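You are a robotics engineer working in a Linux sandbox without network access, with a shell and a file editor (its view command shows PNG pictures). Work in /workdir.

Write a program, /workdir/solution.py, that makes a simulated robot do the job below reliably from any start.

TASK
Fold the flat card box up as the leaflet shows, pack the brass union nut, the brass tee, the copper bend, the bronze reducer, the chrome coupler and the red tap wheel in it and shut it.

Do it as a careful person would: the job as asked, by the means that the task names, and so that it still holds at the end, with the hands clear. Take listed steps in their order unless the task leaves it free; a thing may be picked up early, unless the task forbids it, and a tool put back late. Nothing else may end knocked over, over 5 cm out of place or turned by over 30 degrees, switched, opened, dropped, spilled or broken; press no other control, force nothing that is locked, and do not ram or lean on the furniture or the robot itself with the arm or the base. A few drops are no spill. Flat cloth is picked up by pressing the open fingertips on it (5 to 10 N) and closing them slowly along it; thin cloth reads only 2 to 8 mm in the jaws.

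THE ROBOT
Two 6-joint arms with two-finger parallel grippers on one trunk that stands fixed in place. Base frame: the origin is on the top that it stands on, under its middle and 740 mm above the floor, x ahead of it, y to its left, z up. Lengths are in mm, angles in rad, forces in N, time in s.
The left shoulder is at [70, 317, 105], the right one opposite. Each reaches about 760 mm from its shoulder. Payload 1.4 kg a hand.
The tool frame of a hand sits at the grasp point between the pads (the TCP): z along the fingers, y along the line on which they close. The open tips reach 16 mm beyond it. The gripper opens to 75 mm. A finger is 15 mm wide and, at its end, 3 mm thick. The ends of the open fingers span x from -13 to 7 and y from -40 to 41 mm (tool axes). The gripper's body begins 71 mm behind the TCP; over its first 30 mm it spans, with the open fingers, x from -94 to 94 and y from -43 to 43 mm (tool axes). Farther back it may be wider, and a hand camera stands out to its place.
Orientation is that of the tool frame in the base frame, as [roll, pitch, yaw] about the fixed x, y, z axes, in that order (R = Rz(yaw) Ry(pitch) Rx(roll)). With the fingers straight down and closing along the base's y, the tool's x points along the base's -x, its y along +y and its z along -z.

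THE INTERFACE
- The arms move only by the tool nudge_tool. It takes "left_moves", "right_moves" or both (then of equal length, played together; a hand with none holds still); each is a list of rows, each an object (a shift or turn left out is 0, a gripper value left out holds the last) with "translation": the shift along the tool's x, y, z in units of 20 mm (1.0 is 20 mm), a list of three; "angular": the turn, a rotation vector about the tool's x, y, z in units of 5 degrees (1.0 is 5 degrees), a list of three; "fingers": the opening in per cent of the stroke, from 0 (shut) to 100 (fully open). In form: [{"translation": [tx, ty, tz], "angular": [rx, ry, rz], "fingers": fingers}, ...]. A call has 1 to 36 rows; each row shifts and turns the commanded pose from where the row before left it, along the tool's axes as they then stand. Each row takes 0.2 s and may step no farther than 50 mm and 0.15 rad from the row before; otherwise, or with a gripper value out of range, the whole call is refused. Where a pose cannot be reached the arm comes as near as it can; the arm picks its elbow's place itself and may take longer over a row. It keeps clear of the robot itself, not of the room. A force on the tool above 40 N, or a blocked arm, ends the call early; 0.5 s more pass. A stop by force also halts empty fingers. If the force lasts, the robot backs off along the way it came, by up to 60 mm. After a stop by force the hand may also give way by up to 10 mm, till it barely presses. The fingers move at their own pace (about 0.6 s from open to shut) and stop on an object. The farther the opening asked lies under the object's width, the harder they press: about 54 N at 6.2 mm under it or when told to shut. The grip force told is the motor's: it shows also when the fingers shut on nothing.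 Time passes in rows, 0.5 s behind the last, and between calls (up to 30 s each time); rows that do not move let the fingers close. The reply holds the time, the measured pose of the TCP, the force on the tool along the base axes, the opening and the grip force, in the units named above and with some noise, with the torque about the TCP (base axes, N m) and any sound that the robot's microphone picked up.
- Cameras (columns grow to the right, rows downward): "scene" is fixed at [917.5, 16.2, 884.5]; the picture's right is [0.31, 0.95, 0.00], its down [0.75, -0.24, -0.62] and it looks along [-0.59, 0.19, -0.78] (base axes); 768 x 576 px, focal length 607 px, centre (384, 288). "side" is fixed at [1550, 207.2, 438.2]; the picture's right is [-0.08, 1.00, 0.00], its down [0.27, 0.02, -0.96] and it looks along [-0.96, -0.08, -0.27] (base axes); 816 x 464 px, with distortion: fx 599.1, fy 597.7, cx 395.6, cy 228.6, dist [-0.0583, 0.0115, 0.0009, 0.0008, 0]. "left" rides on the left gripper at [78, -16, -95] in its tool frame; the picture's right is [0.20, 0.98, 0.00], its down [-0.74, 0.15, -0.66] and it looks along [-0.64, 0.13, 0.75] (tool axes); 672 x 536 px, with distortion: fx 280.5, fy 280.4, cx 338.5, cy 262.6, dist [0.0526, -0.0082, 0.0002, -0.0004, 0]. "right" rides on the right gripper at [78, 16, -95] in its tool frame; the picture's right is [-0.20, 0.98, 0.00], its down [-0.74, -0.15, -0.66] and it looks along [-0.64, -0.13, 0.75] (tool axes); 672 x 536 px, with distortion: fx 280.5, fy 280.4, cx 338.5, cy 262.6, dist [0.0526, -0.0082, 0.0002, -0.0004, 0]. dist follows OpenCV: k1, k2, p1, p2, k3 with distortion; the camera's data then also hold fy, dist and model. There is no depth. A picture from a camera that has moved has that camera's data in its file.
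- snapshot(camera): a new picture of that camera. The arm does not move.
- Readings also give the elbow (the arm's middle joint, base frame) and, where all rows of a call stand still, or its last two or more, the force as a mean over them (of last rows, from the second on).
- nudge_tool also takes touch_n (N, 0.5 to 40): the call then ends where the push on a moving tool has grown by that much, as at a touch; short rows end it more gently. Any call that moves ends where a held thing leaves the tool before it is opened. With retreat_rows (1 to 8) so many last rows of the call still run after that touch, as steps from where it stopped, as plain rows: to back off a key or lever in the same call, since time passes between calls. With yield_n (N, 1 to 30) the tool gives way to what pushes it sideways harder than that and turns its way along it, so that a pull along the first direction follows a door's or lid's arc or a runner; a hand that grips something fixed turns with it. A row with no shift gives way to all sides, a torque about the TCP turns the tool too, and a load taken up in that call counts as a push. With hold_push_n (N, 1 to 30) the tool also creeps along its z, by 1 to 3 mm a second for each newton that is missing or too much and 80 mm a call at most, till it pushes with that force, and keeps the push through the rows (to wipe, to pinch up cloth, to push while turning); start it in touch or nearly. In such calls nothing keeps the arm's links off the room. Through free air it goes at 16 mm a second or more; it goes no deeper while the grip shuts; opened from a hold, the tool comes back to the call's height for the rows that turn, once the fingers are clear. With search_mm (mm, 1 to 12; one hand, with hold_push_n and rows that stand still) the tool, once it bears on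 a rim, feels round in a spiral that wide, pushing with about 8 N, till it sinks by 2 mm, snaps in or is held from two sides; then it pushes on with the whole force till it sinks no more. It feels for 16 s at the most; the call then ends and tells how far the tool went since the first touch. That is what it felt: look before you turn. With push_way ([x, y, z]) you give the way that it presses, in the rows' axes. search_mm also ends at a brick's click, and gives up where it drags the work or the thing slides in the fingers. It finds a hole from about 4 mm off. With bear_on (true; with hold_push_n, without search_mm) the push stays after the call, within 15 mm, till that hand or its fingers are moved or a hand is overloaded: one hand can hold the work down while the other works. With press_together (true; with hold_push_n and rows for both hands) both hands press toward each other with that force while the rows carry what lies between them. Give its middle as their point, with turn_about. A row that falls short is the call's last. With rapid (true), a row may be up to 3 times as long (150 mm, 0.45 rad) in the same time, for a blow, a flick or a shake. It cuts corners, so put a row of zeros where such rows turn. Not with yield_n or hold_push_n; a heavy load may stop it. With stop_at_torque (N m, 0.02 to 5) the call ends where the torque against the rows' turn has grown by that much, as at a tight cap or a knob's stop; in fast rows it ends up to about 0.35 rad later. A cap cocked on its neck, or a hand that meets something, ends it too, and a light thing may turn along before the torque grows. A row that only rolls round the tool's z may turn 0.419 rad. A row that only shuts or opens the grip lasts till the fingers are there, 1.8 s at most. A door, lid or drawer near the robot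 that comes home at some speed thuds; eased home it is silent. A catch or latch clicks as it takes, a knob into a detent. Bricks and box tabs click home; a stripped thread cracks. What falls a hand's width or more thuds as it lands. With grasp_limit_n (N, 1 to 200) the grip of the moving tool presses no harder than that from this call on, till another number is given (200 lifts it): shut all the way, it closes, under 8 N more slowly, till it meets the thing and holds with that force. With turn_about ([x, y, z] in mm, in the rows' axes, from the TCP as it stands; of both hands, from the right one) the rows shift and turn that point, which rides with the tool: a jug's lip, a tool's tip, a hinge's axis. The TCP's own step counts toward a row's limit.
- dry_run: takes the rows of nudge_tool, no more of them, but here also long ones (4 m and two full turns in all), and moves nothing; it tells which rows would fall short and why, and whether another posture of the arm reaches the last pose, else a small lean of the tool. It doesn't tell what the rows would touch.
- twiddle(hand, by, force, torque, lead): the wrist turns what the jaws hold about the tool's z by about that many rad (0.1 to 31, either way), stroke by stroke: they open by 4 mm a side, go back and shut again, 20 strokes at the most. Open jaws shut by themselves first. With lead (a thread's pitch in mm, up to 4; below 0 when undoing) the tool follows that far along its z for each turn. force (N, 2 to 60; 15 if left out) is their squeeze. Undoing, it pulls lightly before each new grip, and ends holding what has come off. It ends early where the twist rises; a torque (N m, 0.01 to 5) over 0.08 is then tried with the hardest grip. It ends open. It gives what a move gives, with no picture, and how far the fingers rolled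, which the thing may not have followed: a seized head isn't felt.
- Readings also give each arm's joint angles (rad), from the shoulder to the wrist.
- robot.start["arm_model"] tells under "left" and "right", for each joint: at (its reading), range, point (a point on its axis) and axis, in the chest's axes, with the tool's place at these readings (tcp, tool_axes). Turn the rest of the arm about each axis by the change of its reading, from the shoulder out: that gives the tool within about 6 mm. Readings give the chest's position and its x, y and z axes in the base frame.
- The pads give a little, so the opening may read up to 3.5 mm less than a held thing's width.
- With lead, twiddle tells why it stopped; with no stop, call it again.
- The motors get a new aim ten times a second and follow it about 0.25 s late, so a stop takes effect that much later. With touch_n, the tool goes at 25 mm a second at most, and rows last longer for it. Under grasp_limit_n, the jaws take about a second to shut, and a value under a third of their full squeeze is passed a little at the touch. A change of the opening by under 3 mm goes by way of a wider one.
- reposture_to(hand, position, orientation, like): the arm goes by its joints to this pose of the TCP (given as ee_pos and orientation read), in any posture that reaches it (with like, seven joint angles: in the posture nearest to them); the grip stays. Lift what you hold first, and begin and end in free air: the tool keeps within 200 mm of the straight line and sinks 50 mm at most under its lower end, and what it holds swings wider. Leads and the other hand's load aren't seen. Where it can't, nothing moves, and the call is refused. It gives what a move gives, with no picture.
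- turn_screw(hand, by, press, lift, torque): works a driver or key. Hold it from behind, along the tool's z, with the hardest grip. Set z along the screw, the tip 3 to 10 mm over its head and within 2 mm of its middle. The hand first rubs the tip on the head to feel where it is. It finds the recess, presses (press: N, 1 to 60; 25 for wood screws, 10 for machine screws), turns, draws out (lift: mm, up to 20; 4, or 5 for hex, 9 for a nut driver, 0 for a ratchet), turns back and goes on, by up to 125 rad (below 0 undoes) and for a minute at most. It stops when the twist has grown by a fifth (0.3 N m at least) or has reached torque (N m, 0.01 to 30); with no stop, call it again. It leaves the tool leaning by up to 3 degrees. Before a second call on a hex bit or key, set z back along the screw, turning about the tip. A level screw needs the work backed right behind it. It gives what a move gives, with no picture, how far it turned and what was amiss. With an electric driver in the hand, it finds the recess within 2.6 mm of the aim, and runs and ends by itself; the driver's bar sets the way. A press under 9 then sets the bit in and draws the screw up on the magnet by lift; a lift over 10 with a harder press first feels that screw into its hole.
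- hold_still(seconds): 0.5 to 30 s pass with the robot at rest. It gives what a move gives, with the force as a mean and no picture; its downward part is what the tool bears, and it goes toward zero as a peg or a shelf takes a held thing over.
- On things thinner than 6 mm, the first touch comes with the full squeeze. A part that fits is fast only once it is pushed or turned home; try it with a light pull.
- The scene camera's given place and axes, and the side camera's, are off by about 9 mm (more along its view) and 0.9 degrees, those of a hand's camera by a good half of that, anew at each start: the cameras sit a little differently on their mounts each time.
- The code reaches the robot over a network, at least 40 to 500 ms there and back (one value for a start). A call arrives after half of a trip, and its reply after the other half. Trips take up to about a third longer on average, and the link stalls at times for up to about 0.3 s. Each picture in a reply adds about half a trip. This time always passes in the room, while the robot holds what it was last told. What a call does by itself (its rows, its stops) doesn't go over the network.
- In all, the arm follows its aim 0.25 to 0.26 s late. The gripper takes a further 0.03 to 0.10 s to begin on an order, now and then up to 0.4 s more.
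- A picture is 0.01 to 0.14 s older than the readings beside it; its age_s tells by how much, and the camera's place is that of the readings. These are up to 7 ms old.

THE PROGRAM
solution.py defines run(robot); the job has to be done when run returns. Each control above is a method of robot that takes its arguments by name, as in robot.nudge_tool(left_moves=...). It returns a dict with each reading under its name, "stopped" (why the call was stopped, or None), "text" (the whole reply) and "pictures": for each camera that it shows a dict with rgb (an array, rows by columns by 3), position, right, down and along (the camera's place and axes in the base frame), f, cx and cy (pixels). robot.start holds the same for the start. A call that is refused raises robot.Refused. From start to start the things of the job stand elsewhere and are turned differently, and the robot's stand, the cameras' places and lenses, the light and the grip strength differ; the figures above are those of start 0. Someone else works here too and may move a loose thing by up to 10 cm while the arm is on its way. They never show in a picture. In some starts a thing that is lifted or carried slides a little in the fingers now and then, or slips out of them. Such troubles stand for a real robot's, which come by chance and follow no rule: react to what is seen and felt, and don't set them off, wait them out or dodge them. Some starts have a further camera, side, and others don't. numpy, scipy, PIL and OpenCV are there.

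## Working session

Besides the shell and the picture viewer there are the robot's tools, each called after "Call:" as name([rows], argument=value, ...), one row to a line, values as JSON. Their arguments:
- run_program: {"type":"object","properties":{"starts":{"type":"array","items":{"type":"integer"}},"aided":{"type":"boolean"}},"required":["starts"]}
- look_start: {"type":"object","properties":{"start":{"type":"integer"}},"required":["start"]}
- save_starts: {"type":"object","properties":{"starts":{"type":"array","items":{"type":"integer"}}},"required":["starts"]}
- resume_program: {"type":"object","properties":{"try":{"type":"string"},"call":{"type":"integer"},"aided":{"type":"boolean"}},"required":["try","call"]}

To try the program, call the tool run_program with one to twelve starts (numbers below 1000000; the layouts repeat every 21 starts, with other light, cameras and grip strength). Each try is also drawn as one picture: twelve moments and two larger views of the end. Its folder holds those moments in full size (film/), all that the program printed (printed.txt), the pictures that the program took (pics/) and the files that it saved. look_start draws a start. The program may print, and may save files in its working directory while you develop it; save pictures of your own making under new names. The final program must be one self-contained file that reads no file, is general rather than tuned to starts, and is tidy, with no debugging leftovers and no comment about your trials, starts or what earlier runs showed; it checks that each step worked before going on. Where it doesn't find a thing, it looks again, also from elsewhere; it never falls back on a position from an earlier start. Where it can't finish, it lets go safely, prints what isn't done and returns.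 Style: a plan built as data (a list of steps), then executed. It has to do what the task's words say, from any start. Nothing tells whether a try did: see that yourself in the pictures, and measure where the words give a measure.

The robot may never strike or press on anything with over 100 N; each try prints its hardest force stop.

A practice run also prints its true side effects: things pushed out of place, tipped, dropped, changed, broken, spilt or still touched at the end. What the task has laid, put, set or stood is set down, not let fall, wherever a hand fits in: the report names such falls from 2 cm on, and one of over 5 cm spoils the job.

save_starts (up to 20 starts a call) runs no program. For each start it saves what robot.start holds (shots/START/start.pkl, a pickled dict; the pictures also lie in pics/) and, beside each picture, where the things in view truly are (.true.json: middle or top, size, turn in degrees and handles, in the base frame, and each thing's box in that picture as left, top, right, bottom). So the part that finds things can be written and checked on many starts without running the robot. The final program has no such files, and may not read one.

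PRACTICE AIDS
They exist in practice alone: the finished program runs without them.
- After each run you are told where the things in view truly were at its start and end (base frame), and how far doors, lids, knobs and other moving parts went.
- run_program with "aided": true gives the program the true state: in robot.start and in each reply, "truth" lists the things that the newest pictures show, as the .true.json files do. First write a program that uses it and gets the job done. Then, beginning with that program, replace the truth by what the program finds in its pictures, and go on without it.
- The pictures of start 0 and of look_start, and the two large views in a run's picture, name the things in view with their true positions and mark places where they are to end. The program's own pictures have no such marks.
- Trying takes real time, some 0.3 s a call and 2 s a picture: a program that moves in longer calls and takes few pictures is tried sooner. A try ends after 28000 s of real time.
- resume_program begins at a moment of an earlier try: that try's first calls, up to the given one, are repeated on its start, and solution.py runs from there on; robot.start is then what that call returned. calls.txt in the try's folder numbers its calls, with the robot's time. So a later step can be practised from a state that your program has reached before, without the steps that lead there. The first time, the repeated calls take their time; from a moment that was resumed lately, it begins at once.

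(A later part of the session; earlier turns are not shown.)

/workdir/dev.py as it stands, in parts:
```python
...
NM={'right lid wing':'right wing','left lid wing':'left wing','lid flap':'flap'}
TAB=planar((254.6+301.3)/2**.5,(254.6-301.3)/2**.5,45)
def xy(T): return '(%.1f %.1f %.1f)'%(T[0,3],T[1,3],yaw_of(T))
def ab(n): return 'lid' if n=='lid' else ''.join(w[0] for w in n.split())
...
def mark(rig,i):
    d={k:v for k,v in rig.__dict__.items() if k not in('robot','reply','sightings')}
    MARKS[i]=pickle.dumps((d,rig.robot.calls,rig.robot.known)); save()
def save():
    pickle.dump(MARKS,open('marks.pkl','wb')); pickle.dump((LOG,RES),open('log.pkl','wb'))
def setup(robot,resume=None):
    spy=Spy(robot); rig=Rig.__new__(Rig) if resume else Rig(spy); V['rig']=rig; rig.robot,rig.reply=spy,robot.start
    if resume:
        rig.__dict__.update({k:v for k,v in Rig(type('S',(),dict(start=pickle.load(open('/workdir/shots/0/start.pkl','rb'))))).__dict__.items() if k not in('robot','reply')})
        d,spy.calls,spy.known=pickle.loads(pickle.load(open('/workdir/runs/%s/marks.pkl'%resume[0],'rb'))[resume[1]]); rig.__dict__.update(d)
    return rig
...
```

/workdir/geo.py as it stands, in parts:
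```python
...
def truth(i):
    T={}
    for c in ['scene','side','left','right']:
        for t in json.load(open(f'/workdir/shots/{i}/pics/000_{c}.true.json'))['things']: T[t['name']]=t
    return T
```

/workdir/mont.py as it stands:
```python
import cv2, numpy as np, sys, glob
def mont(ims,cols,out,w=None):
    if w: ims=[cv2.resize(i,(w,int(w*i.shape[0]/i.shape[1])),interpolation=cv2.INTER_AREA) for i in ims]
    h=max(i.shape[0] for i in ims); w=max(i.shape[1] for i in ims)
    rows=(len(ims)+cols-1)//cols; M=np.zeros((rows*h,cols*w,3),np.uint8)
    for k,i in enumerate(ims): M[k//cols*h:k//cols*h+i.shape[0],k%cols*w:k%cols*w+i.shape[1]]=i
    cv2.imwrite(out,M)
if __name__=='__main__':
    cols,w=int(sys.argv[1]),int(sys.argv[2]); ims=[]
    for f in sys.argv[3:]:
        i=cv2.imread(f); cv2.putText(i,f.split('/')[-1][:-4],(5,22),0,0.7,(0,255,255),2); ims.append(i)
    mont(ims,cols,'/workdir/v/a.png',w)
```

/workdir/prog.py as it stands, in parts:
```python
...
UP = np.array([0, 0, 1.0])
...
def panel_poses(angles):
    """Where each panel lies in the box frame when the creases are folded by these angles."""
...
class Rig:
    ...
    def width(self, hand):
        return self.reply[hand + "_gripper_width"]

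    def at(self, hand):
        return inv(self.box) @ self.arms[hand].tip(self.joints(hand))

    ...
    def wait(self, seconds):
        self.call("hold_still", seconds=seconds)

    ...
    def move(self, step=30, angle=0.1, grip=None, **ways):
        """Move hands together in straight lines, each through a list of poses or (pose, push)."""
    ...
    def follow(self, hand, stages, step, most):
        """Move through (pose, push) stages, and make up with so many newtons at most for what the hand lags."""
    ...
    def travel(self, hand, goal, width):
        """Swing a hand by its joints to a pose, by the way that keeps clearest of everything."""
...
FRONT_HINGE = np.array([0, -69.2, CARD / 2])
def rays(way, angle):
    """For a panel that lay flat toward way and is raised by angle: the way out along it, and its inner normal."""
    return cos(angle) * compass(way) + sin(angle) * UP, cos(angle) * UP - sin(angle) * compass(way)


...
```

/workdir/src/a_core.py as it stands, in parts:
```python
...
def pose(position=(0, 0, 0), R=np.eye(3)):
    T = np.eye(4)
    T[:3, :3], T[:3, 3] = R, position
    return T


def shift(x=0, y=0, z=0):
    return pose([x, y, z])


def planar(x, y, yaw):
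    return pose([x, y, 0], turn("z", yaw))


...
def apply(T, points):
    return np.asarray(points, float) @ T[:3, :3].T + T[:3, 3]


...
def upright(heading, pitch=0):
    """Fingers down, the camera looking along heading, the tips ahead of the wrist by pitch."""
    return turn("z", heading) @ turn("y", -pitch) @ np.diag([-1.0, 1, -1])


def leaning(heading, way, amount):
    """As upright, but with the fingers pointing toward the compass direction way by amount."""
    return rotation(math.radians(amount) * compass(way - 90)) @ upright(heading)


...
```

```bash
cd /workdir; cat src/b_box.py src/i_lid.py src/l_shut.py; ls runs/053_start12 runs/053_start12/film runs/053_start12/pics
```

```text
# ---------------------------------------------------------------- the box

CARD = 3.0
Panel = namedtuple("Panel", "parent hinge axis outline")


def mirrored(outline):
    return [(-x, y) for x, y in outline[::-1]]


def whole(right_half):
    return right_half + mirrored(right_half)


def pair(name, parent, hinge, axis, outline):
    """A panel on the right and its mirror image on the left."""
    return {"right " + name: Panel(parent.replace("*", "right"), hinge, axis, outline),
            "left " + name: Panel(parent.replace("*", "left"), (-hinge[0], hinge[1]),
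                                  (axis[0], -axis[1]), mirrored(outline))}


PANELS = {
    "floor": Panel(None, None, None, whole([(96.5, -69.2), (96.5, 68.9)])),
    **pair("side", "floor", (96.5, 0), (0, -1), [(96.5, -66.5), (141.6, -66.5), (141.6, 66.5), (96.5, 66.5)]),
    **pair("front ear", "* side", (0, -65.8), (-1, 0),
           [(99.8, -65.8), (99.8, -123.4), (129.5, -123.4), (139.4, -104), (139.4, -65.8)]),
    **pair("back ear", "* side", (0, 65.8), (1, 0),
           [(100, 65.8), (139.9, 65.8), (139.9, 100), (130, 118.8), (100, 118.8)]),
    "front wall": Panel("floor", (0, -69.2), (-1, 0), whole([(97.5, -114.3), (97.5, -69.2)])),
    "wall top": Panel("front wall", (0, -114.3), (-1, 0), whole([(96.5, -121), (96.5, -114.3)])),
    "inner wall": Panel("wall top", (0, -121), (-1, 0), whole(
        [(36, -162.4), (36, -165.4), (70, -165.4), (70, -162.4), (90.5, -162.4), (93.5, -121)])),
    "back wall": Panel("floor", (0, 68.9), (1, 0), whole([(96.7, 68.9), (96.7, 113.9)])),
    "lid": Panel("back wall", (0, 113.9), (1, 0), whole([(91.8, 113.9), (91.8, 241.9)])),
    **pair("wing", "lid", (91.8, 0), (0, -1),
           [(91.8, 119), (98, 121), (109, 130), (122, 146), (129.5, 161), (129.5, 221), (93.5, 236), (91.8, 236)]),
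    "flap": Panel("lid", (0, 241.9), (1, 0), whole([(87, 241.9), (77.5, 280)])),
}
SLOT = [(34.7, -63.9), (34.7, -59.5), (71.5, -59.5), (71.5, -63.9)]


def panel_poses(angles):
    """Where each panel lies in the box frame when the creases are folded by these angles."""
    poses = {}
    for name, panel in PANELS.items():
        poses[name] = np.eye(4)
        if panel.parent:
            R = rotation(math.radians(angles.get(name, 0)) * np.array([*panel.axis, 0.0]))
            poses[name] = poses[panel.parent] @ about([*panel.hinge, CARD / 2], R)
    return poses


def carried_by(name):
    """A panel and all that hang on it."""
    return [name] + [n for child, p in PANELS.items() if p.parent == name for n in carried_by(child)]


def within(outline, points):
    a = np.array(outline, float)
    b = np.roll(a, -1, 0)
    x, y = points[:, :1], points[:, 1:2]
    spans = (a[:, 1] > y) != (b[:, 1] > y)
    slope = (b[:, 0] - a[:, 0]) / np.where(b[:, 1] == a[:, 1], 1, b[:, 1] - a[:, 1])
    return (spans & (x < a[:, 0] + (y - a[:, 1]) * slope)).sum(1) % 2 == 1


def rim_of(name, spacing=4):
    """Points along a panel's rim, the way along it with the card on the left, and the crease each lies on."""
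    points, along = [], []
    for outline in [PANELS[name].outline] + ([SLOT, mirrored(SLOT)] if name == "floor" else []):
        for a, b in zip(np.array(outline), np.roll(outline, -1, 0)):
            n = int(norm(b - a) / spacing + 0.3)
            points += [[*(a + (b - a) * (i + 0.5) / n), CARD / 2] for i in range(n)]
            along += [unit([*(b - a), 0])] * n
    points, along = np.array(points), np.array(along)
    crease = np.full(len(points), "", object)
    for other, panel in PANELS.items():
        if name == panel.parent or other == PANELS[name].parent:
            crease[within(panel.outline, points + np.cross(along, UP))] = other if name == panel.parent else name
    return points, along, crease


RIMS = {name: rim_of(name) for name in PANELS}


def card_points(angles):
    """Points all over the card, in the box frame."""
    return np.vstack([apply(T, RIMS[name][0][::3] * k + RIMS[name][0].mean(0) * (1 - k))
                      for name, T in panel_poses(angles).items() for k in ((1, 0.7, 0.4) if name == "lid" else (1,))])


def behind_card(points, eye, poses):
    """Which points the panels at these poses hide from the eye."""
    hidden = np.zeros(len(points), bool)
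    for name, T in poses.items():
        local = apply(inv(T), np.vstack([eye, points])) - [0, 0, CARD / 2]
        a, b = local[0], local[1:]
        beyond = np.flatnonzero(b[:, 2] * np.sign(a[2]) < -0.5)
        crossing = a + (b[beyond] - a) * (a[2] / (a[2] - b[beyond, 2:]))
        hidden[beyond] |= within(PANELS[name].outline, crossing)
    return hidden


def visible_edges(view, frame, angles, panels=PANELS):
    """Those panels' edges that the view shows: points, ways along them, and which lie level on top."""
    poses, eye = panel_poses(angles), apply(inv(frame), view.pose[:3, 3])
    found = []
    for name in panels:
        points, along, crease = RIMS[name]
        T = poses[name]
        face = apply(T, points + UP * math.copysign(CARD / 2, apply(inv(T), eye)[2] - CARD / 2))
        keep = np.array([not c or c in panels and abs(angles.get(c, 0)) > 35 for c in crease])
        keep &= ~behind_card(face, eye, {n: P for n, P in poses.items() if n != name})
        found.append((face[keep], along[keep] @ T[:3, :3].T, (crease[keep] == "") & (T[2, 2] > 0.95)))
    points, along, level = (np.concatenate(part) for part in zip(*found))
    keep = view.shows(apply(frame, points))
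    return points[keep], along[keep], level[keep]
# ---------------------------------------------------------------- creasing the lid

# Places of the box in the table frame, where the arms have room for the work and the tray is not in the way.
SQUARE = planar(-60, 56, 0)
FOR_LEFT_WING = planar(-55, 45, -42)
FOR_SHUTTING = planar(-68, 118, -45)


def pinch_box(rig):
    """Take the locked front wall in the right hand."""
    if rig.pinching:
        return
    let_go_of_card(rig)
    for _ in range(3):
        above = rig.box @ shift(z=58) @ PINCH
        rig.travel("right", shift(z=58) @ PINCH, 36)
        if not locate(rig, [look_from(rig, "right corner"), rig.view("right")]):
            search_from_afar(rig)
        elif strides(above, rig.box @ shift(z=58) @ PINCH, 25, 0.2) < 1:
            break
    rig.move(step=15, right=[shift(z=55) @ PINCH, PINCH])
    rig.grip("right", 4)
    if not 6.5 < rig.width("right") < 12:
        raise Failed("the front wall is not between the jaws")
    rig.holder, rig.pinching = "right", True
    locate(rig, [])


def place_box(rig, place):
    """Slide the box by its front wall to a place in the table frame."""
    pinch_box(rig)
    for _ in range(3):
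        move = inv(rig.box) @ rig.table @ place
        if strides(np.eye(4), move, 10, 0.07) < 1:
            return
        swept = np.vstack([apply(rig.box @ blend(np.eye(4), move, t), card_points(rig.angles)) for t in (0.3, 0.6, 1)])
        if gap(rig.balls("left"), np.pad(swept, [(0, 0), (0, 1)])) < 25:
            park(rig, "left", 62)
        before, goal = rig.at("right"), move @ grasp_on_box(rig)
        rig.move(step=14, angle=0.08, right=[(goal, -UP), (goal, -5 * UP)])
        moved = rig.at("right") @ inv(before)
        rig.box = rig.box @ planar(*moved[:2, 3], yaw_of(moved))
        locate(rig, [rig.view(hand) for hand in HANDS])
    raise Failed("the box does not slide to its place")


def grasp_on_box(rig):
    """The pose of the pinching hand, wherever along the wall it has come to be."""
    return pose([rig.at("right")[0, 3], *PINCH[1:3, 3]], PINCH[:3, :3])


def edgewise(point, way, flip):
    """The pose in which the jaws pinch the flat blank at that point, the fingers pointing toward way."""
    return pose([*point, CARD / 2], pointing(compass(way), flip * compass(way - 90)))


def lift_lid(rig, edge, top):
    """Tip the box so that a finger gets under that point of the lid's edge, then swing the lid up by it."""
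    opening = 70

    def lid(angle):
        return panel_poses({"back wall": angle})["lid"]

    def tipped(angle):
        return about([0, -70.7, 0], turn("x", angle))

    R = (lid(55) @ edgewise(edge, -110, 1))[:3, :3]

    def stage(angle, force=0, tip=0):
        T = tipped(tip) @ lid(angle)
        inward = R[:, 2] if angle < 55 else -T[:3, 1]
        return pose(apply(T, [*edge, 0]) + 27 * inward + lid(55)[:3, 2] * opening / 2, R), force * T[:3, 2]

    place_box(rig, SQUARE)
    start, grasp, bracing = stage(0, tip=15)[0], grasp_on_box(rig), np.array([0, 2.5, -5])
    rig.travel("left", shift(0, 30, 40) @ start @ shift(z=-30), opening)
    rig.move(step=10, angle=0.06, right=tipped(15) @ grasp)
    rig.move(step=15, left=[shift(0, 30, 20) @ start @ shift(z=-30), shift(0, 8, -6) @ start])
    rig.move(step=8, angle=0.06, right=[(tipped(7.5) @ grasp, bracing), (grasp, bracing)],
             left=[stage(14, 2, 7.5), stage(28, 2.3)])
    rig.move(step=15, left=[stage(angle, 2.3) for angle in (40, 55, 70, top - 10, top)])
    rig.wait(1.5)
    rig.move(step=20, left=[stage(top - 14, 1), stage(56), stage(0.38 * top), stage(0.38 * top)[0] @ shift(z=-55)],
             right=[(grasp, bracing), (grasp, -5 * UP)])


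def roll_tab(rig, name, grasp, lead, lowered, top, rest):
    """Pinch a wing or the flap of the raised lid and roll it over; the lid is led down to make room."""
    raised = rig.angles["back wall"]

    def stage(angle, wall=None):
        wall = np.interp(angle, [lead, 100], [raised, lowered]) if wall is None else wall
        return panel_poses({"back wall": wall, name: angle})[name] @ grasp

    first = max(lead, rig.angles.get(name, 0))
    rig.travel("left", stage(first, raised) @ shift(z=-48), 62)
    rig.move(step=15, left=stage(first, raised))
    rig.grip("left", 0)
    if rig.width("left") < 0.8:
        raise Failed(f"the {name} is not between the jaws")
    rig.move(angle=0.11, left=[stage(angle) for angle in np.linspace(first, top, 10)])
    rig.wait(2.5)
    rig.move(angle=0.14, left=[stage(angle) for angle in np.linspace(top, rest, 5)])
    rig.grip("left", 26)
    rig.move(left=stage(rest) @ shift(z=-52))


def crease_wing(rig, side):
    s = SIGN[side]
    place_box(rig, SQUARE if s > 0 else FOR_LEFT_WING)
    roll_tab(rig, side + " wing", edgewise((108 * s, 205), -90 - 40 * s, s), 10 if s > 0 else 18, 32, 140, 80)


def crease_flap(rig):
    place_box(rig, SQUARE)
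    roll_tab(rig, "flap", edgewise((32, 257), -121, 1), 17, 12, 110, 60)


def press_wing(rig, side):
    """Stand one finger on the lid and draw the wing nearly flat with the other, so that it stays upright."""
    way = 90 - 90 * SIGN[side]

    def astride(opening, height=4.2, force=0):
        inner_tip = np.array([42 * SIGN[side], 185, height])
        return pose(inner_tip + rays(way, 20)[0] * opening / 2, leaning(-90, way, 20)), -force * UP

    place_box(rig, SQUARE)
    rig.travel("left", astride(75, 105)[0], 75)
    rig.move(step=15, left=[astride(75, 15), astride(75), astride(75, force=15)])
    rig.move(step=3.5, grip={"left": (75, 17)}, left=astride(17, force=17))
    rig.wait(1.5)
    rig.move(step=5, grip={"left": (17, 65)}, left=astride(65, force=10))
    rig.move(left=[astride(65), astride(65, 105)])
# ---------------------------------------------------------------- shutting the box

def shut_lid(rig):
    """The left hand swings the lid over and presses it; the right steadies the front and tucks the flap in."""
    opening = 19
    R_left, R_right = leaning(0, -90, 30), leaning(0, 90, 45)
    lower_jaw, upper_jaw = rays(-90, 30)[0], rays(90, 45)[0]

    def lid(angle):
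        return panel_poses({"back wall": min(angle, 90), "lid": max(angle - 90, 0)})["lid"]

    def hooking(angle):
        R = leaning(0, -90, np.interp(angle, [0, 25], [52, 45]))
        tip = apply(lid(angle), [0, 243, 0]) + np.interp(angle, [0, 25], [0, 20]) * R[:, 2] + [0, 3, 0]
        return pose(tip, R), np.array([0, -0.5, 0.3])

    def pushing(angle, forward=0, force=None):
        T = lid(angle)
        contact = apply(T, [0, 212, 0]) if angle > 55 else apply(T, [0, 243, 0]) + 20 * R_left[:, 2] - 5 * lower_jaw
        force = force or np.interp(angle, [25, 90, 100], [0.5, 2, 2.8])
        return pose(contact - np.interp(angle, [140, 170], [3.5, -3.5]) * lower_jaw, R_left), force * T[:3, 2] - [0, forward, 0]

    def tucking(angle, flap, force=0):
        T = panel_poses({"back wall": 90, "lid": angle - 90, "flap": flap})["flap"]
        return pose(apply(T, [0, 270, 0]) - (opening / 2 + 3) * upper_jaw, R_right), force * T[:3, 2]

    place_box(rig, FOR_SHUTTING)
    let_go_of_card(rig)
    steadying = pose([0, -70.7, 40] + 13 * upper_jaw, R_right)
    first = max(rig.angles["back wall"] - 8, 1)
    behind = shift(y=35) @ hooking(first)[0]
    rig.travel("left", shift(z=70) @ behind, 0)
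    locate(rig, [rig.view(hand) for hand in HANDS])
    rig.move(left=behind)
    rig.travel("right", shift(0, -35, 8) @ steadying, 26)
    rig.move(step=10, right=steadying)
    rig.move(step=12, left=[hooking(a) for a in (first, 8, 16, 25, 35) if a >= first] + [pushing(a) for a in (45, 55, 70, 80, 90)])
    rig.move(step=12, left=[pushing(a) for a in (100, 110, 120, 130, 135, 142)], right=(steadying, np.array([0, 1.5, 0])))
    over = tucking(142, 58)[0]
    rig.move(step=20, grip={"right": opening}, right=[shift(0, -42, 20) @ steadying, shift(0, -35, 12) @ over, shift(z=12) @ over])
    rig.move(step=6, left=[pushing(142), pushing(145, 1), pushing(149, 2)],
             right=[over, tucking(145, 75, 2.5), tucking(149, 92, 4.5)])
    rig.move(step=5, left=[pushing(154, 2.5), pushing(159, 2.5), pushing(162, 2.5, 3.5)],
             right=[tucking(154, 102, 5.5), tucking(159, 106, 6), tucking(162, 106, 6)])
    rig.move(step=3, left=pushing(171, 2.5, 5))
    rig.move(step=10, left=pushing(172, 1, 5), right=[steadying, shift(0, -30, 25) @ steadying])
    rig.move(step=3, left=pushing(180, 2, 9))
    rig.wait(4)
    rig.lift_off("left", 90)
runs/053_start12:
calls.txt
film
film.png
log.pkl
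marks.pkl
pics
printed.txt
solution.py
views

runs/053_start12/film:
00_380s.png
01_401s.png
02_401s.png
03_422s.png
04_445s.png
05_445s.png
06_469s.png
07_469s.png
08_495s.png
09_507s.png
10_507s.png
11_520s.png

runs/053_start12/pics:
260_right.json
260_right.png
270_right.json
270_right.png
288_right.json
288_right.png
290_right.json
290_right.png
319_right.json
319_right.png
320_right.json
320_right.png
321_scene.json
321_scene.png
325_left.json
325_left.png
326_right.json
326_right.png
```

```bash
cd /workdir; grep -n "^def " ex.py; sed -n '/^def lock/,/^def lid/p' ex.py | head -70; grep -i -n "click\|went\|far" runs/053_start12/calls.txt | head
```

```text
2:def drag(g,u=-55,v=35):
14:def side(g,s):
31:def ear(g,s,e):
46:def nudge(g,s):
49:def release(g,h,up=70):
51:def sides(g):
56:def ears(g):
64:def frame(z,x):
66:def front(g,X=-10):
82:def over(g,X=-10,w=42):
105:def dnf(a): c,sn=np.cos(D(a)),np.sin(D(a)); return np.array([0,-c,sn]),np.array([0,sn,c])
106:def fork(g,X=-33,w=6):
121:def lock(g,X=-10,w=44):
144:def grasp(tip,way,flip):
146:def about(p,R): return mk(np.array(p)-R@p,R)
148:def shift(g,u,v,yaw):
150:def take(g,u=-45,v=82,yaw=0):
154:def lift(g,tilt=15):
168:def wing(g,s,bw=36,low=32,top=146):
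179:def flap(g,bw=34,low=12,top=110):
193:def pickpose(arm,c,yaw,opts):
208:def park(g):
210:def pack(g,T):
222:def shut(g,X=0):
251:def tipback(g,a): g.go(right=(about([0,70.4,0],rot('x',-a))@HOLD,[0,0,-3]),step=12,turn=.08)
252:def sweep(g,k,d=48,gap=19,ln=20):
def lock(g,X=-10,w=44):
    def P(c,fw,Fn=0,Fy=0,w=w,r=35):
        d,n=dnf(c); R=lean(0,90,np.interp(c,[185,225],[15,0]))
        H2=np.array([X,-69.2,1.5])+45.1*dnf(fw)[0]+6.7*dnf(min(c,180))[0]
        tip=H2+r*d-1.5*n-R[:,1]*np.interp(c,[150,200],[3.5,0])
        return mk(tip-R[:,1]*w/2,R),n*Fn+[0,Fy,0]
    def show(p): print('aim',p[0][:3,3]); g.dj('right'); g.snap('right')
    g.go(right=[mk([0,-25,50])@P(95,42)[0],mk([0,-25,0])@P(95,42)[0]],grip=dict(right=w))
    for W in ([(95,42),(115,58,1.4),(138,70,2.2),(156,75,3,-.7),(170,76,4.5,-1.2),(180,78,6,-1.5)],[(190,82,10,0),(205,85,12,1.5)]):
        W=[P(*p) for p in W]; g.go(right=W,step=6); show(W[-1])
    g.go(right=(mk([X,-54,12],hand(0)),[0,0,-8]),grip=dict(right=34),step=6)
    g.mark('ov')
    for i in range(3):
        g.go(right=(mk([X,-64,12],hand(0)),[0,0,-2]),grip=dict(right=9),step=4); g.wait(.5); g.tell(); g.snap('right')
        g.go(right=(mk([X,-59,6],hand(0)),[0,0,-8]),grip=dict(right=24),step=3); g.wait(.5); g.tell(); g.snap('right')
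        if g.atb('right')[2]<12: break
    g.go(right=(mk([X,-65,6],hand(0)),[0,0,-3]),grip=dict(right=8),step=1.5); g.wait(.5); g.tell(); g.snap('right')
    g.grip(right=22); g.go(right=mk([X,-63,60],hand(0)),step=15); g.grip(right=0); g.snap('right')
    g.go(right=[mk([X,-65,50],hand(0)),(mk([X,-65,48],hand(0)),[0,0,-20])],step=5); g.wait(.5); g.dj('right')
    g.go(right=mk([X,-65,62],hand(0))); g.snap('right')
    g.mark('pr')

from boxm import poses
def grasp(tip,way,flip):
    z=np.array([np.cos(D(way)),np.sin(D(way)),0]); return mk([*tip,1.5],frame(z,flip*np.array([z[1],-z[0],0])))
def about(p,R): return mk(np.array(p)-R@p,R)
HOLD=mk([-20,-65.8,12],hand(0))
def shift(g,u,v,yaw):
    B=TAB@mk([u,v,0],rot('z',yaw)); g.go(right=(inv(g.B)@B@HOLD,[0,0,-1]),step=12,turn=.08); g.B=B; g.go(right=(HOLD,[0,0,-5])); g.dj('right'); g.rebox('right')
def take(g,u=-45,v=82,yaw=0):
    release(g,'left',30); g.joint(left=mk([150,170,120],lean(-60,-110,35)),grip=dict(left=70))
    g.go(right=mk([0,0,55])@HOLD,grip=dict(right=36)); g.go(right=HOLD,step=15); g.grip(right=4); g.dj('right')
    shift(g,u,v,yaw)
def lift(g,tilt=15):
    G=grasp((110,202),-110,1); R=(poses({'bw':55})['rw']@G)[:3,:3]; up=(poses({'bw':55})['rw'])[:3,2]; w=70
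    T=about([0,-70.7,0],rot('x',tilt))
    g.go(right=T@HOLD,step=10,turn=.06); g.dj('right')
    def P(T,a,back=0,F=0):
        edge=(T@[112,229,0,1])[:3]; d=R[:,2] if a<55 else -T[:3,1]
        return mk(edge+d*27-R[:,2]*back-up*back*.0+up*w/2,R),T[:3,2]*F
    p=P(T,15)[0]; 
    g.joint(left=mk([0,30,20])@p@mk([0,0,-30]),grip=dict(left=w)); g.snap('left')
    g.go(left=mk([0,8,-6])@p,step=15); g.snap('left')
    g.go(right=[about([0,-70.7,0],rot('x',tilt/2))@HOLD,(HOLD,[0,0,-6])],left=[P(about([0,-70.7,0],rot('x',tilt/2))@poses({'bw':14})['rw'],20,F=2),P(poses({'bw':28})['rw'],28,F=2.3)],step=8,turn=.06); g.dj('left'); g.snap('left')
    g.go(left=[P(poses({'bw':a})['rw'],a,F=2.3) for a in (40,55,70,82,94)],step=15); g.wait(1.5); g.dj('left'); g.dj('right'); g.snap('left'); g.snap('scene')
    g.go(left=[P(poses({'bw':a})['rw'],a,F=F) for a,F in ((80,1),(65,0))],step=15)
    g.go(left=poses({'bw':50})['rw']@G,step=15); g.snap('left'); g.mark('up')
def wing(g,s,bw=36,low=32,top=146):
    k='rw' if s>0 else 'lw'; G=grasp((s*108,205),-90-s*40,s); lead=10 if s>0 else 18
    P=lambda a,b=None:poses({'bw':np.interp(a,[lead,90],[bw,low]) if b is None else b,k:a})[k]@G
    if s<0:
        shift(g,-10,62,-32)
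        g.joint(left=P(lead)@mk([0,0,-45]),grip=dict(left=66)); g.snap('left')
    g.go(left=P(lead),step=15,grip=dict(left=30) if s>0 else {}); g.snap('left'); g.grip(left=0); g.dj('left'); g.snap('left')
    g.go(left=[P(a) for a in np.linspace(lead,90,6)],turn=.12)
    g.go(left=[P(a) for a in (105,120,135,top)],turn=.12); g.wait(2.5); g.dj('left'); g.snap('left')
    g.go(left=[P(a) for a in (140,120,105)]+[P(82,low+3)],turn=.14); g.grip(left=24)
    g.go(left=P(82,low+3)@mk([0,0,-50])); g.snap('left'); g.mark(k)
def flap(g,bw=34,low=12,top=110):
    G=grasp((45,257),-90+22,1); P=lambda a,b=None:poses({'bw':np.interp(a,[15,110],[bw,low]) if b is None else b,'lf':a})['lf']@G
    g.joint(left=P(15)@mk([0,0,-55]),grip=dict(left=60)); g.snap('left')
    g.go(left=P(15),step=15); g.grip(left=0); g.dj('left'); g.snap('left')
    g.go(left=[P(a) for a in np.linspace(15,top,8)[1:]],turn=.1); g.wait(2); g.dj('left'); g.snap('left')
    g.go(left=[P(a) for a in (90,75,60)],turn=.14); g.grip(left=30)
    g.go(left=P(60)@mk([0,0,-55])); g.snap('left'); g.mark('lf')

ITEMS=[('red tap wheel',[(a,38,0,0) for a in range(0,180,15)],(0,36)),
('bronze reducer',[(a,29,0,0) for a in (30,90,150)],(-52,36)),
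('brass union nut',[(a,31,0,0) for a in (30,90,150)],(52,36)),
('brass tee',[(90,31,0,0),(0,44,0,0)],(0,-17)),
```

```bash
cd /workdir; python3 mont.py 2 800 runs/053_start12/film/06_469s.png runs/053_start12/film/07_469s.png runs/053_start12/film/08_495s.png runs/053_start12/pics/288_right.png; python3 -c "
from PIL import Image; print(Image.open('v/a.png').size)"
```

```text
(1600, 1276)
```

View /workdir/v/a.png

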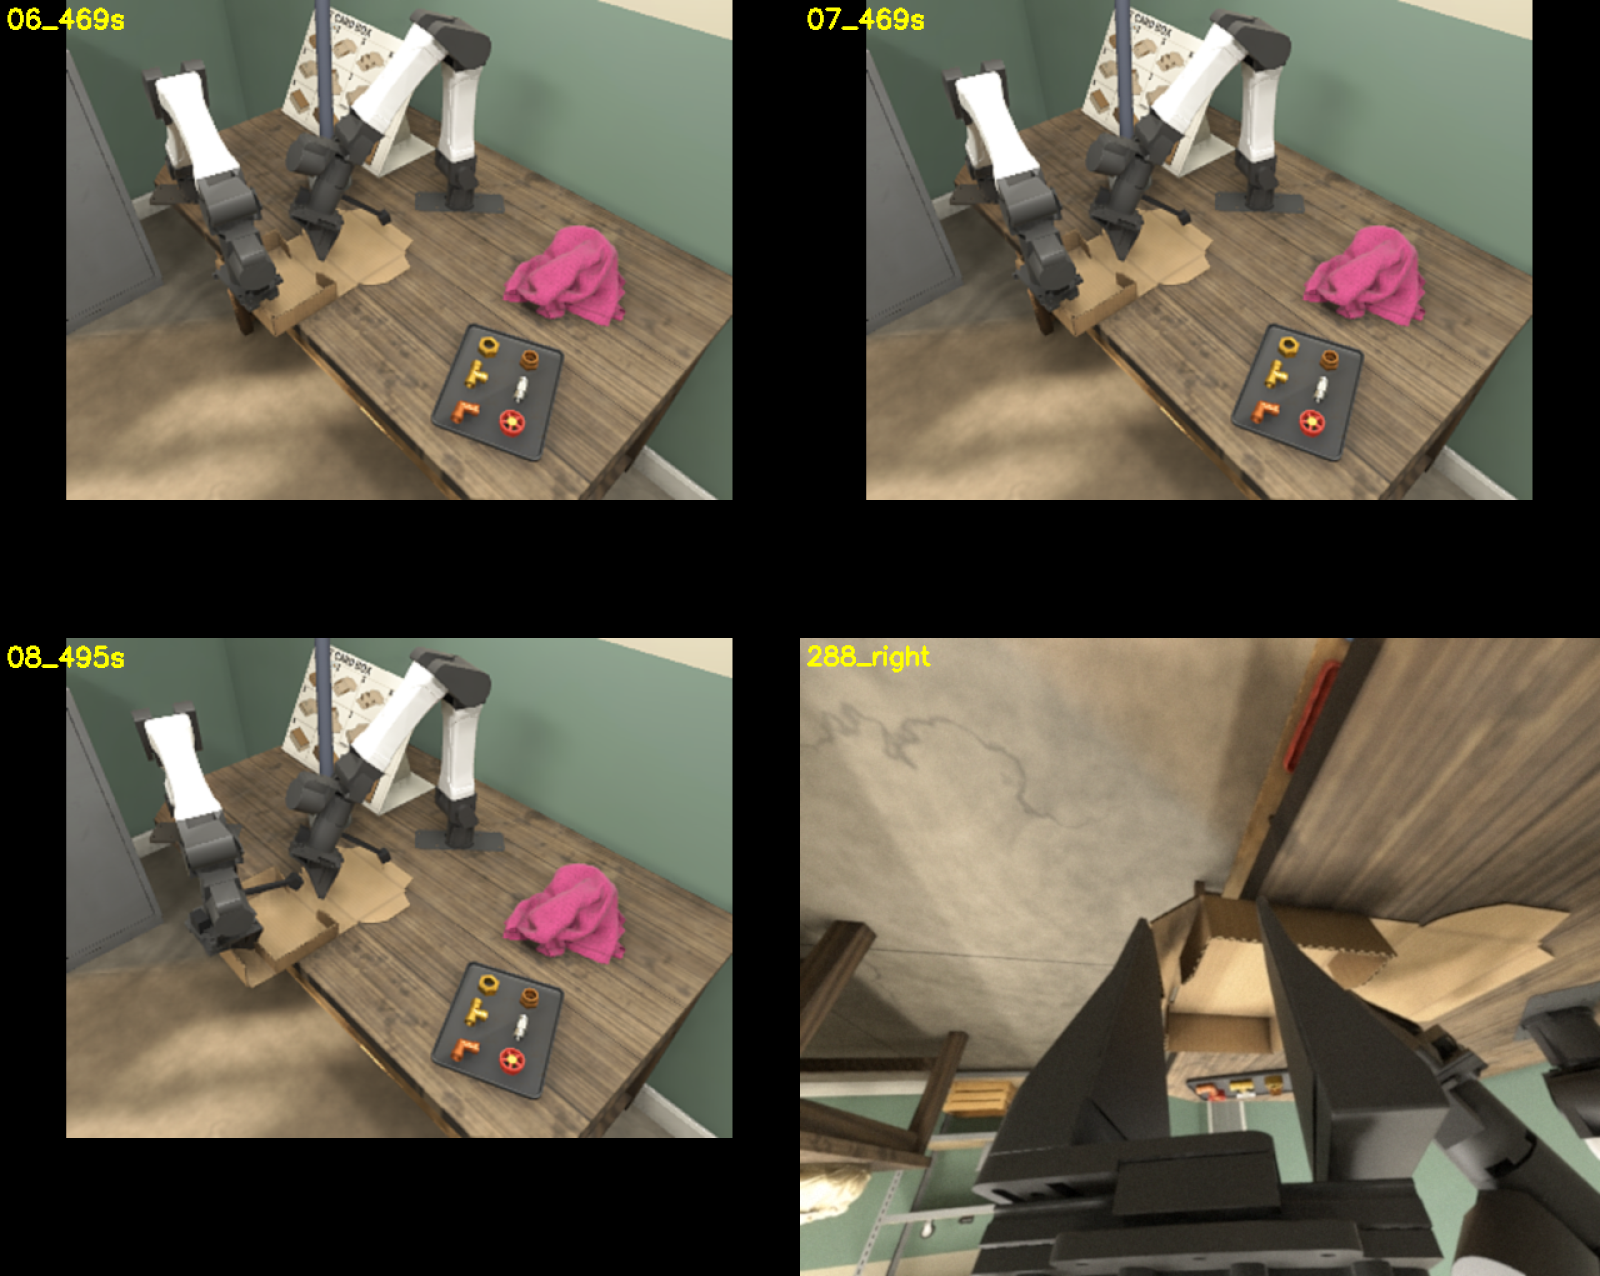

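```bash
cd /workdir; cat >> dev.py <<'E'
def peek(rig,tag='',cams=('right','scene')):
    K={}
    for c in cams:
        rig.robot.snapshot(camera=c); K.update({NM.get(n[14:],n[14:]):t['now'] for n,t in rig.robot.truth.items() if 'now' in t})
        if all(n in K for n in ('front wall','wall top','inner wall')): break
    b=rig.robot.known.get('flat card box'); o=''
    if all(n in K for n in ('front wall','wall top','inner wall')):
        o='tab %s'%apply(panel_poses(K)['inner wall'],[50,-165.4,1.5])[1:]
    print('  PEEK',tag,rig.robot.calls,'R',rig.at('right')[:3,3],'w%.1f g%.0f'%(rig.width('right'),rig.reply['right_grasp_force']),o,' '.join('%s=%.1f'%(ab(n),a) for n,a in K.items() if abs(a)>1.5),'box',b and xy(inv(TAB)@planar(*b['centre'][:2],b['yaw'])),b and b.get('tilt'),rig.sounds)
E
cat > solution.py <<'E'
import sys; sys.path.insert(0,'/workdir')
from dev import *
def run(robot):
    rig=setup(robot,('053_start12',13))
    opening = 44
    def stage(slant, wall, force=0, inward=0):
        out, normal = rays(-90, slant)
        R = leaning(0, 90, np.interp(slant, [185, 225], [15, 0]))
        hinge = FRONT_HINGE + [-10, 0, 0] + 45.1 * rays(-90, wall)[0] + 6.7 * rays(-90, min(slant, 180))[0]
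        tip = hinge + 35 * out - 1.5 * normal - R[:, 1] * (np.interp(slant, [150, 200], [3.5, 0]) + opening / 2)
        return pose(tip, R), force * normal + [0, inward, 0]
    def astride(y, z, force=0):
        return pose([-10, y, z], upright(0)), -force * UP
    start = stage(95, 42)[0]
    rig.travel("right", shift(0, -25, 50) @ start, opening)
    rig.move(right=shift(y=-25) @ start)
    rig.move(step=6, right=[stage(*s) for s in ((95, 42), (115, 58, 1.4), (138, 70, 2.2), (156, 75, 3, -0.7), (170, 76, 4.5, -1.2), (180, 78, 6, -1.5))]); peek(rig,'level')
    rig.move(step=6, right=[stage(190, 82, 10), stage(205, 85, 12, 1.5)]); peek(rig,'205')
    rig.move(step=6, grip={"right": 34}, right=astride(-54, 12, 8)); peek(rig,'down')
    for _ in range(3):
        rig.move(step=4, grip={"right": 9}, right=astride(-64, 12, 2))
        rig.wait(0.5); peek(rig,'pinch')
        rig.move(step=3, grip={"right": 24}, right=astride(-59, 6, 8))
        rig.wait(0.5); peek(rig,'reopen')
        if rig.at("right")[2, 3] < 12:
            break
    rig.move(step=1.5, grip={"right": 8}, right=astride(-65, 6, 3))
    rig.wait(0.5); peek(rig,'final pinch')
    mark(rig,50)
    rig.move(grip={"right": 34}, right=astride(-64, 8)); peek(rig,'open')
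    rig.move(step=15, right=astride(-64, 70)); peek(rig,'up')
    for x in (-10,):
        on_top = pose([x, -63, 48], upright(-90, 5))
        rig.move(angle=0.14, right=shift(z=20) @ on_top)
        rig.move(step=6, right=[shift(z=3) @ on_top, (on_top, -22 * UP)])
        rig.wait(0.5); peek(rig,'press')
        rig.move(right=[on_top, shift(z=20) @ on_top]); peek(rig,'after')
    save()
E
```

```text
(no output)
```

Call:
resume_program(try="053_start12", call=243, aided=true)

```text
start 12: the program ran to its end; ended at 500 s after 39 calls; force stops 0; side effects: carton back is still touched; picture: runs/054_start12/film.png
truly, at the start (base frame, mm): flat card box middle [245.0, 79.0, 2.0], turned 12.0 degrees; brass union nut middle [471.0, 332.0, 12.0], turned -20.0 degrees; flat card box inside top [245.0, 81.0, 3.0], turned 12.0 degrees; brass tee middle [529.0, 310.0, 14.0], turned -20.0 degrees; copper bend middle [596.0, 287.0, 13.0], turned -20.0 degrees; bronze reducer middle [495.0, 398.0, 14.0], turned -20.0 degrees; chrome coupler middle [554.0, 377.0, 14.0], turned -20.0 degrees; red tap wheel middle [612.0, 356.0, 13.0], turned -20.0 degrees; pink t-shirt middle [312.0, 496.0, 31.0], its own corners (two of the hem, then the upper outer ends) [[379.0, 426.0, 2.0], [313.0, 468.0, 1.0], [385.0, 569.0, 1.0], [317.0, 393.0, 3.0]], the middle of its top edge [300.0, 590.0, 2.0], 18% lying open; flat card box inner wall middle [276.0, -61.0, 2.0], turned to 0.0 degrees (shut 90.0, open 0.0); flat card box wall top middle [271.0, -36.0, 2.0], turned to -0.0 degrees (shut 90.0, open 0.0); flat card box lid flap middle [190.0, 333.0, 2.0], turned to 0.0 degrees (shut 90.0, open 0.0); flat card box right front ear middle [382.0,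 12.0, 2.0], turned to -0.0 degrees (shut 90.0, open 0.0); flat card box front wall middle [265.0, -11.0, 2.0], turned to -0.0 degrees (shut 90.0, open 0.0); flat card box left front ear middle [149.0, -39.0, 2.0], turned to -0.0 degrees (shut 90.0, open 0.0); flat card box right lid wing middle [313.0, 279.0, 2.0], turned to 0.0 degrees (shut 90.0, open 0.0)
truly, at the end (base frame, mm): flat card box middle [340.0, -53.0, 2.0], turned 44.0 degrees; brass union nut middle [471.0, 332.0, 12.0], turned -20.0 degrees; flat card box inside top [339.0, -52.0, 3.0], turned 44.0 degrees; brass tee middle [529.0, 310.0, 14.0], turned -20.0 degrees; copper bend middle [596.0, 287.0, 13.0], turned -20.0 degrees; bronze reducer middle [495.0, 398.0, 14.0], turned -20.0 degrees; chrome coupler middle [554.0, 377.0, 14.0], turned -20.0 degrees; red tap wheel middle [612.0, 356.0, 13.0], turned -20.0 degrees; flat card box back wall middle [276.0, 12.0, 1.0], turned to -0.1 degrees (shut 90.0, open 0.0); flat card box inner wall middle [416.0, -131.0, 54.0], turned to 8.0 degrees (shut 90.0, open 0.0); flat card box wall top middle [416.0, -131.0, 29.0], turned to 48.8 degrees (shut 90.0, open 0.0); flat card box lid middle [215.0, 74.0, 2.0], turned to 1.0 degrees (shut 90.0, open 0.0); flat card box front wall middle [402.0, -117.0, 13.0], turned to 31.6 degrees (shut 90.0, open 0.0); flat card box left front ear middle [338.0, -156.0, 29.0], turned to 78.2 degrees (shut 90.0, open 0.0); flat card box left back ear middle [242.0, -62.0, 28.0], turned to 98.7 degrees (shut 90.0, open 0.0); flat card box right back ear middle [351.0, 44.0, 29.0], turned to 98.5 degrees (shut 90.0, open 0.0)
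truly, parts that move: flat card box inner wall turns from 90 (shut) to 0 (open) degrees: 0 at the start, 0 to 23.5 on the way, 8 at the end; flat card box wall top turns from 90 (shut) to 0 (open) degrees: -0 at the start, -0 to 100.2 on the way, 48.8 at the end; flat card box lid flap turns from 90 (shut) to 0 (open) degrees: 0 at the start, 0 to 0 on the way, 0 at the end; flat card box right front ear turns from 90 (shut) to 0 (open) degrees: -0 at the start, -0 to 85.5 on the way, 85.4 at the end; flat card box front wall turns from 90 (shut) to 0 (open) degrees: -0 at the start, -0.3 to 91.1 on the way, 31.6 at the end; flat card box left front ear turns from 90 (shut) to 0 (open) degrees: -0 at the start, -0 to 103.7 on the way, 78.2 at the end; flat card box right lid wing turns from 90 (shut) to 0 (open) degrees: 0 at the start, 0 to 0 on the way, 0 at the end; flat card box right back ear turns from 90 (shut) to 0 (open) degrees: 98.7 at the start, 98.5 to 98.7 on the way, 98.5 at the end
  PEEK level 247 R [-11.1 -61.4  42.3] w44.0 g1 tab [-27.5  48.2] wt=93.2 iw=6.7 fw=78.1 lfe=102.9 lbe=98.8 rbe=98.6 box (-51.7 23.4 -1.0) 0 
  PEEK 205 249 R [-11.4 -61.7  39.8] w44.2 g2 tab [-27.   42.8] wt=94.0 iw=12.0 fw=78.9 lfe=103.0 lbe=98.8 rbe=98.6 box (-51.7 23.4 -1.0) 0 
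  PEEK down 251 R [-10.9 -55.4  41.3] w37.1 g16 tab [-26.5  41.3] wt=92.1 iw=15.2 fw=79.8 lfe=103.7 lbe=98.8 rbe=98.6 box (-51.7 23.4 -1.0) 0 
  PEEK pinch 254 R [-11.8 -60.2  41.7] w27.0 g58 tab [-25.9  40.1] wt=85.2 iw=23.5 fw=81.1 lfe=103.4 lbe=98.8 rbe=98.6 box (-51.7 23.4 -1.0) 0 
  PEEK reopen 257 R [-12.3 -59.   40.1] w25.5 g10 tab [-25.6  40.5] wt=87.9 iw=19.7 fw=81.3 lfe=103.2 lbe=98.8 rbe=98.6 box (-51.7 23.4 -1.0) 0 
  PEEK pinch 260 R [-11.4 -68.1  44.5] w8.8 g0 tab [-27.3  43.3] bw=-2.0 wt=94.3 iw=11.5 fw=78.4 lfe=89.6 lid=2.0 lbe=98.8 rbe=98.5 box (-51.7 23.4 -1.0) 1 
  PEEK reopen 263 R [-11.9 -71.1  41.3] w23.5 g0 tab [-27.4  42.9] bw=-3.8 wt=94.1 iw=12.2 fw=78.4 lfe=89.0 lid=2.7 lbe=98.8 rbe=98.5 box (-51.7 23.4 -1.0) 1 
  PEEK pinch 266 R [-12.1 -68.6  44.2] w9.0 g0 tab [-27.6  43.2] bw=-2.8 wt=93.9 iw=12.4 fw=78.1 lfe=89.0 lid=2.4 lbe=98.8 rbe=98.5 box (-51.7 23.4 -1.0) 1 
  PEEK reopen 269 R [-11.1 -71.9  42.3] w23.6 g0 tab [-27.6  42.8] bw=-3.5 wt=93.9 iw=12.8 fw=78.1 lfe=89.0 lid=2.4 lbe=98.8 rbe=98.5 box (-51.7 23.4 -1.0) 1 
  PEEK final pinch 272 R [-11.1 -68.8  42.4] w7.3 g1 tab [-27.8  43.2] bw=-7.2 wt=93.8 iw=12.7 fw=77.8 lfe=89.0 lid=4.9 lbe=98.8 rbe=98.5 box (-51.7 23.4 -1.0) 2 
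  PEEK open 274 R [-10.2 -78.6  45.9] w34.2 g0 tab [-27.9  43.3] bw=-2.5 wt=93.8 iw=12.7 fw=77.7 lfe=89.0 lid=2.2 lbe=98.8 rbe=98.5 box (-51.7 23.4 -1.0) 1 
  PEEK up 276 R [ -9.5 -67.5  81. ] w34.3 g0 tab [-86.   80.5] iw=9.7 wt=57.4 fw=42.8 lbe=98.8 lfe=83.0 rbe=98.5 box (-51.7 23.4 -1.0) 0 
  PEEK press 280 R [-16.4 -71.8   7.4] w34.2 g0 tab [-124.6   65.5] fw=18.9 wt=49.6 lfe=75.5 iw=8.1 lbe=98.7 rfe=85.4 box (-51.7 23.4 -1.0) 0 
  PEEK after 282 R [ -9.5 -66.5  67.6] w34.3 g0 tab [-110.    76.1] iw=8.0 wt=48.8 fw=31.6 lfe=78.2 lbe=98.7 rbe=98.5 box (-51.7 23.4 -1.0) 0
```

```bash
cd /workdir; cat > solution.py <<'E'
import sys; sys.path.insert(0,'/workdir')
from dev import *
def run(robot):
    rig=setup(robot,('053_start12',13))
    opening = 44
    def stage(slant, wall, force=0, inward=0):
        out, normal = rays(-90, slant)
        R = leaning(0, 90, 15)
        hinge = FRONT_HINGE + [-10, 0, 0] + 45.1 * rays(-90, wall)[0] + 6.7 * rays(-90, min(slant, 180))[0]
        tip = hinge + 35 * out - 1.5 * normal - R[:, 1] * (np.interp(slant, [150, 200], [3.5, 0]) + opening / 2)
        return pose(tip, R), force * normal + [0, inward, 0]
    def astride(w, z, force=0, inward=0, lean=0):
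        R = leaning(0, 90, lean)
        return pose(np.array([-10, -70.7, z]) + R[:,1]*w/2, R), np.array([0,inward,-force])
    start = stage(95, 42)[0]
    rig.travel("right", shift(0, -25, 50) @ start, opening)
    rig.move(right=shift(y=-25) @ start)
    rig.move(step=6, right=[stage(*s) for s in ((95, 42), (115, 58, 1.4), (138, 70, 2.2), (156, 78, 3))]); peek(rig,'156')
    rig.follow('right',[stage(168,84,4,.5)],6,3); peek(rig,'168')
    rig.follow('right',[stage(175,89,5,1.5)]*2,6,3); peek(rig,'175')
    rig.move(step=6, right=astride(44,33,12,2,12)); peek(rig,'12N')
    rig.move(step=6, grip={"right": 40}, right=astride(40,27,16,2,8)); peek(rig,'16N')
    rig.move(step=4, grip={"right": (40,30)}, right=astride(30,20,12,1,3)); peek(rig,'w30')
    rig.move(step=4, grip={"right": (30,18)}, right=astride(18,12,8,1)); peek(rig,'w18')
    if rig.at('right')[2,3]>22: save(); return
    rig.move(step=4, right=astride(18,6,3,1)); peek(rig,'deep')
    for w in (14,12,10,8):
        rig.move(step=1.5, grip={"right": w}, right=astride(w,6,2,0)); rig.wait(.5); peek(rig,'pinch %d'%w)
    mark(rig,50)
    for w in (12,16,24):
        rig.move(step=1.5, grip={"right": w}, right=astride(11,6,0,0)); rig.wait(.5); peek(rig,'open %d'%w)
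    rig.move(step=15, right=astride(11, 70)); peek(rig,'up')
    save()
E
```

```text
(no output)
```

Call:
resume_program(try="053_start12", call=243, aided=true)

```text
start 12: the program ran to its end; ended at 469 s after 17 calls; force stops 0; side effects: carton front is still touched; carton inner is still touched; carton back is still touched; picture: runs/055_start12/film.png
truly, at the start (base frame, mm): flat card box middle [245.0, 79.0, 2.0], turned 12.0 degrees; brass union nut middle [471.0, 332.0, 12.0], turned -20.0 degrees; flat card box inside top [245.0, 81.0, 3.0], turned 12.0 degrees; brass tee middle [529.0, 310.0, 14.0], turned -20.0 degrees; copper bend middle [596.0, 287.0, 13.0], turned -20.0 degrees; bronze reducer middle [495.0, 398.0, 14.0], turned -20.0 degrees; chrome coupler middle [554.0, 377.0, 14.0], turned -20.0 degrees; red tap wheel middle [612.0, 356.0, 13.0], turned -20.0 degrees; pink t-shirt middle [312.0, 496.0, 31.0], its own corners (two of the hem, then the upper outer ends) [[379.0, 426.0, 2.0], [313.0, 468.0, 1.0], [385.0, 569.0, 1.0], [317.0, 393.0, 3.0]], the middle of its top edge [300.0, 590.0, 2.0], 18% lying open; flat card box inner wall middle [276.0, -61.0, 2.0], turned to 0.0 degrees (shut 90.0, open 0.0); flat card box wall top middle [271.0, -36.0, 2.0], turned to -0.0 degrees (shut 90.0, open 0.0); flat card box lid flap middle [190.0, 333.0, 2.0], turned to 0.0 degrees (shut 90.0, open 0.0); flat card box right front ear middle [382.0, 12.0, 2.0], turned to -0.0 degrees (shut 90.0, open 0.0); flat card box front wall middle [265.0, -11.0, 2.0], turned to -0.0 degrees (shut 90.0, open 0.0); flat card box left front ear middle [149.0, -39.0, 2.0], turned to -0.0 degrees (shut 90.0, open 0.0);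 flat card box right lid wing middle [313.0, 279.0, 2.0], turned to 0.0 degrees (shut 90.0, open 0.0)
truly, at the end (base frame, mm): flat card box middle [340.0, -53.0, 1.0], turned 44.0 degrees; brass union nut middle [471.0, 332.0, 12.0], turned -20.0 degrees; flat card box inside top [338.0, -52.0, 3.0], turned 44.0 degrees; brass tee middle [529.0, 310.0, 14.0], turned -20.0 degrees; copper bend middle [596.0, 287.0, 13.0], turned -20.0 degrees; bronze reducer middle [495.0, 398.0, 14.0], turned -20.0 degrees; chrome coupler middle [554.0, 377.0, 14.0], turned -20.0 degrees; red tap wheel middle [612.0, 356.0, 13.0], turned -20.0 degrees; flat card box wall top middle [385.0, -99.0, 48.0], turned to 63.6 degrees (shut 90.0, open 0.0); flat card box back wall middle [275.0, 13.0, 1.0], turned to -0.2 degrees (shut 90.0, open 0.0); flat card box inner wall middle [368.0, -82.0, 42.0], turned to 42.6 degrees (shut 90.0, open 0.0); flat card box front wall middle [388.0, -102.0, 24.0], turned to 91.5 degrees (shut 90.0, open 0.0); flat card box left front ear middle [327.0, -140.0, 23.0], turned to 114.5 degrees (shut 90.0, open 0.0); flat card box lid middle [215.0, 74.0, 2.0], turned to 0.8 degrees (shut 90.0, open 0.0); flat card box left back ear middle [246.0, -58.0, 23.0], turned to 98.8 degrees (shut 90.0, open 0.0); flat card box right back ear middle [347.0, 41.0, 23.0], turned to 98.6 degrees (shut 90.0, open 0.0)
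truly, parts that move: flat card box inner wall turns from 90 (shut) to 0 (open) degrees: 0 at the start, 0 to 42.6 on the way, 42.6 at the end; flat card box wall top turns from 90 (shut) to 0 (open) degrees: -0 at the start, -0 to 86 on the way, 63.6 at the end; flat card box lid flap turns from 90 (shut) to 0 (open) degrees: 0 at the start, 0 to 0 on the way, 0 at the end; flat card box right front ear turns from 90 (shut) to 0 (open) degrees: -0 at the start, -0 to -0 on the way, -0 at the end; flat card box front wall turns from 90 (shut) to 0 (open) degrees: -0 at the start, -0 to 92.1 on the way, 91.5 at the end; flat card box left front ear turns from 90 (shut) to 0 (open) degrees: -0 at the start, -0 to 117 on the way, 114.5 at the end; flat card box right lid wing turns from 90 (shut) to 0 (open) degrees: 0 at the start, 0 to 0 on the way, 0 at the end; flat card box back wall turns from 90 (shut) to 0 (open) degrees: -0.1 at the start, -0.2 to -0.1 on the way, -0.2 at the end
  PEEK 156 247 R [-11.1 -63.6  57.4] w44.0 g0 tab [-32.5  66.9] iw=3.9 wt=74.3 fw=77.6 lfe=96.1 lbe=98.8 rbe=98.6 box (-51.7 23.4 -1.0) 0 
  PEEK 168 249 R [-11.9 -51.7  49. ] w44.0 g0 tab [-19.6  56.1] wt=76.2 iw=4.4 fw=89.2 lfe=112.2 lbe=98.8 rbe=98.6 box (-51.7 23.4 -1.0) 0 
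  PEEK 175 252 R [-11.8 -48.8  46.2] w43.9 g0 tab [-16.9  52.9] wt=76.6 iw=4.9 fw=92.0 lfe=116.2 lbe=98.8 rbe=98.6 box (-51.7 23.4 -1.0) 0 
  PEEK 12N 254 R [-11.8 -49.1  42.8] w44.0 g0 tab [-17.   47.7] wt=79.0 iw=9.5 fw=91.5 lfe=116.6 lbe=98.8 rbe=98.6 box (-51.7 23.4 -1.0) 0 
  PEEK 16N 256 R [-11.8 -47.1  38.2] w40.0 g0 tab [-17.2  41.5] wt=86.0 iw=9.3 fw=91.6 lfe=117.0 lbe=98.8 rbe=98.6 box (-51.7 23.4 -1.0) 0 
  PEEK w30 258 R [-11.8 -46.4  38.5] w37.9 g44 tab [-17.4  40.5] wt=83.6 iw=13.5 fw=91.5 lfe=116.7 lbe=98.8 rbe=98.6 box (-51.7 23.4 -1.0) 0 
  PEEK w18 260 R [-12.3 -47.   37.5] w37.1 g58 tab [-18.   38.7] wt=77.6 iw=22.8 fw=91.5 lfe=115.9 lbe=98.8 rbe=98.6 box (-51.7 23.4 -1.0) 0
```

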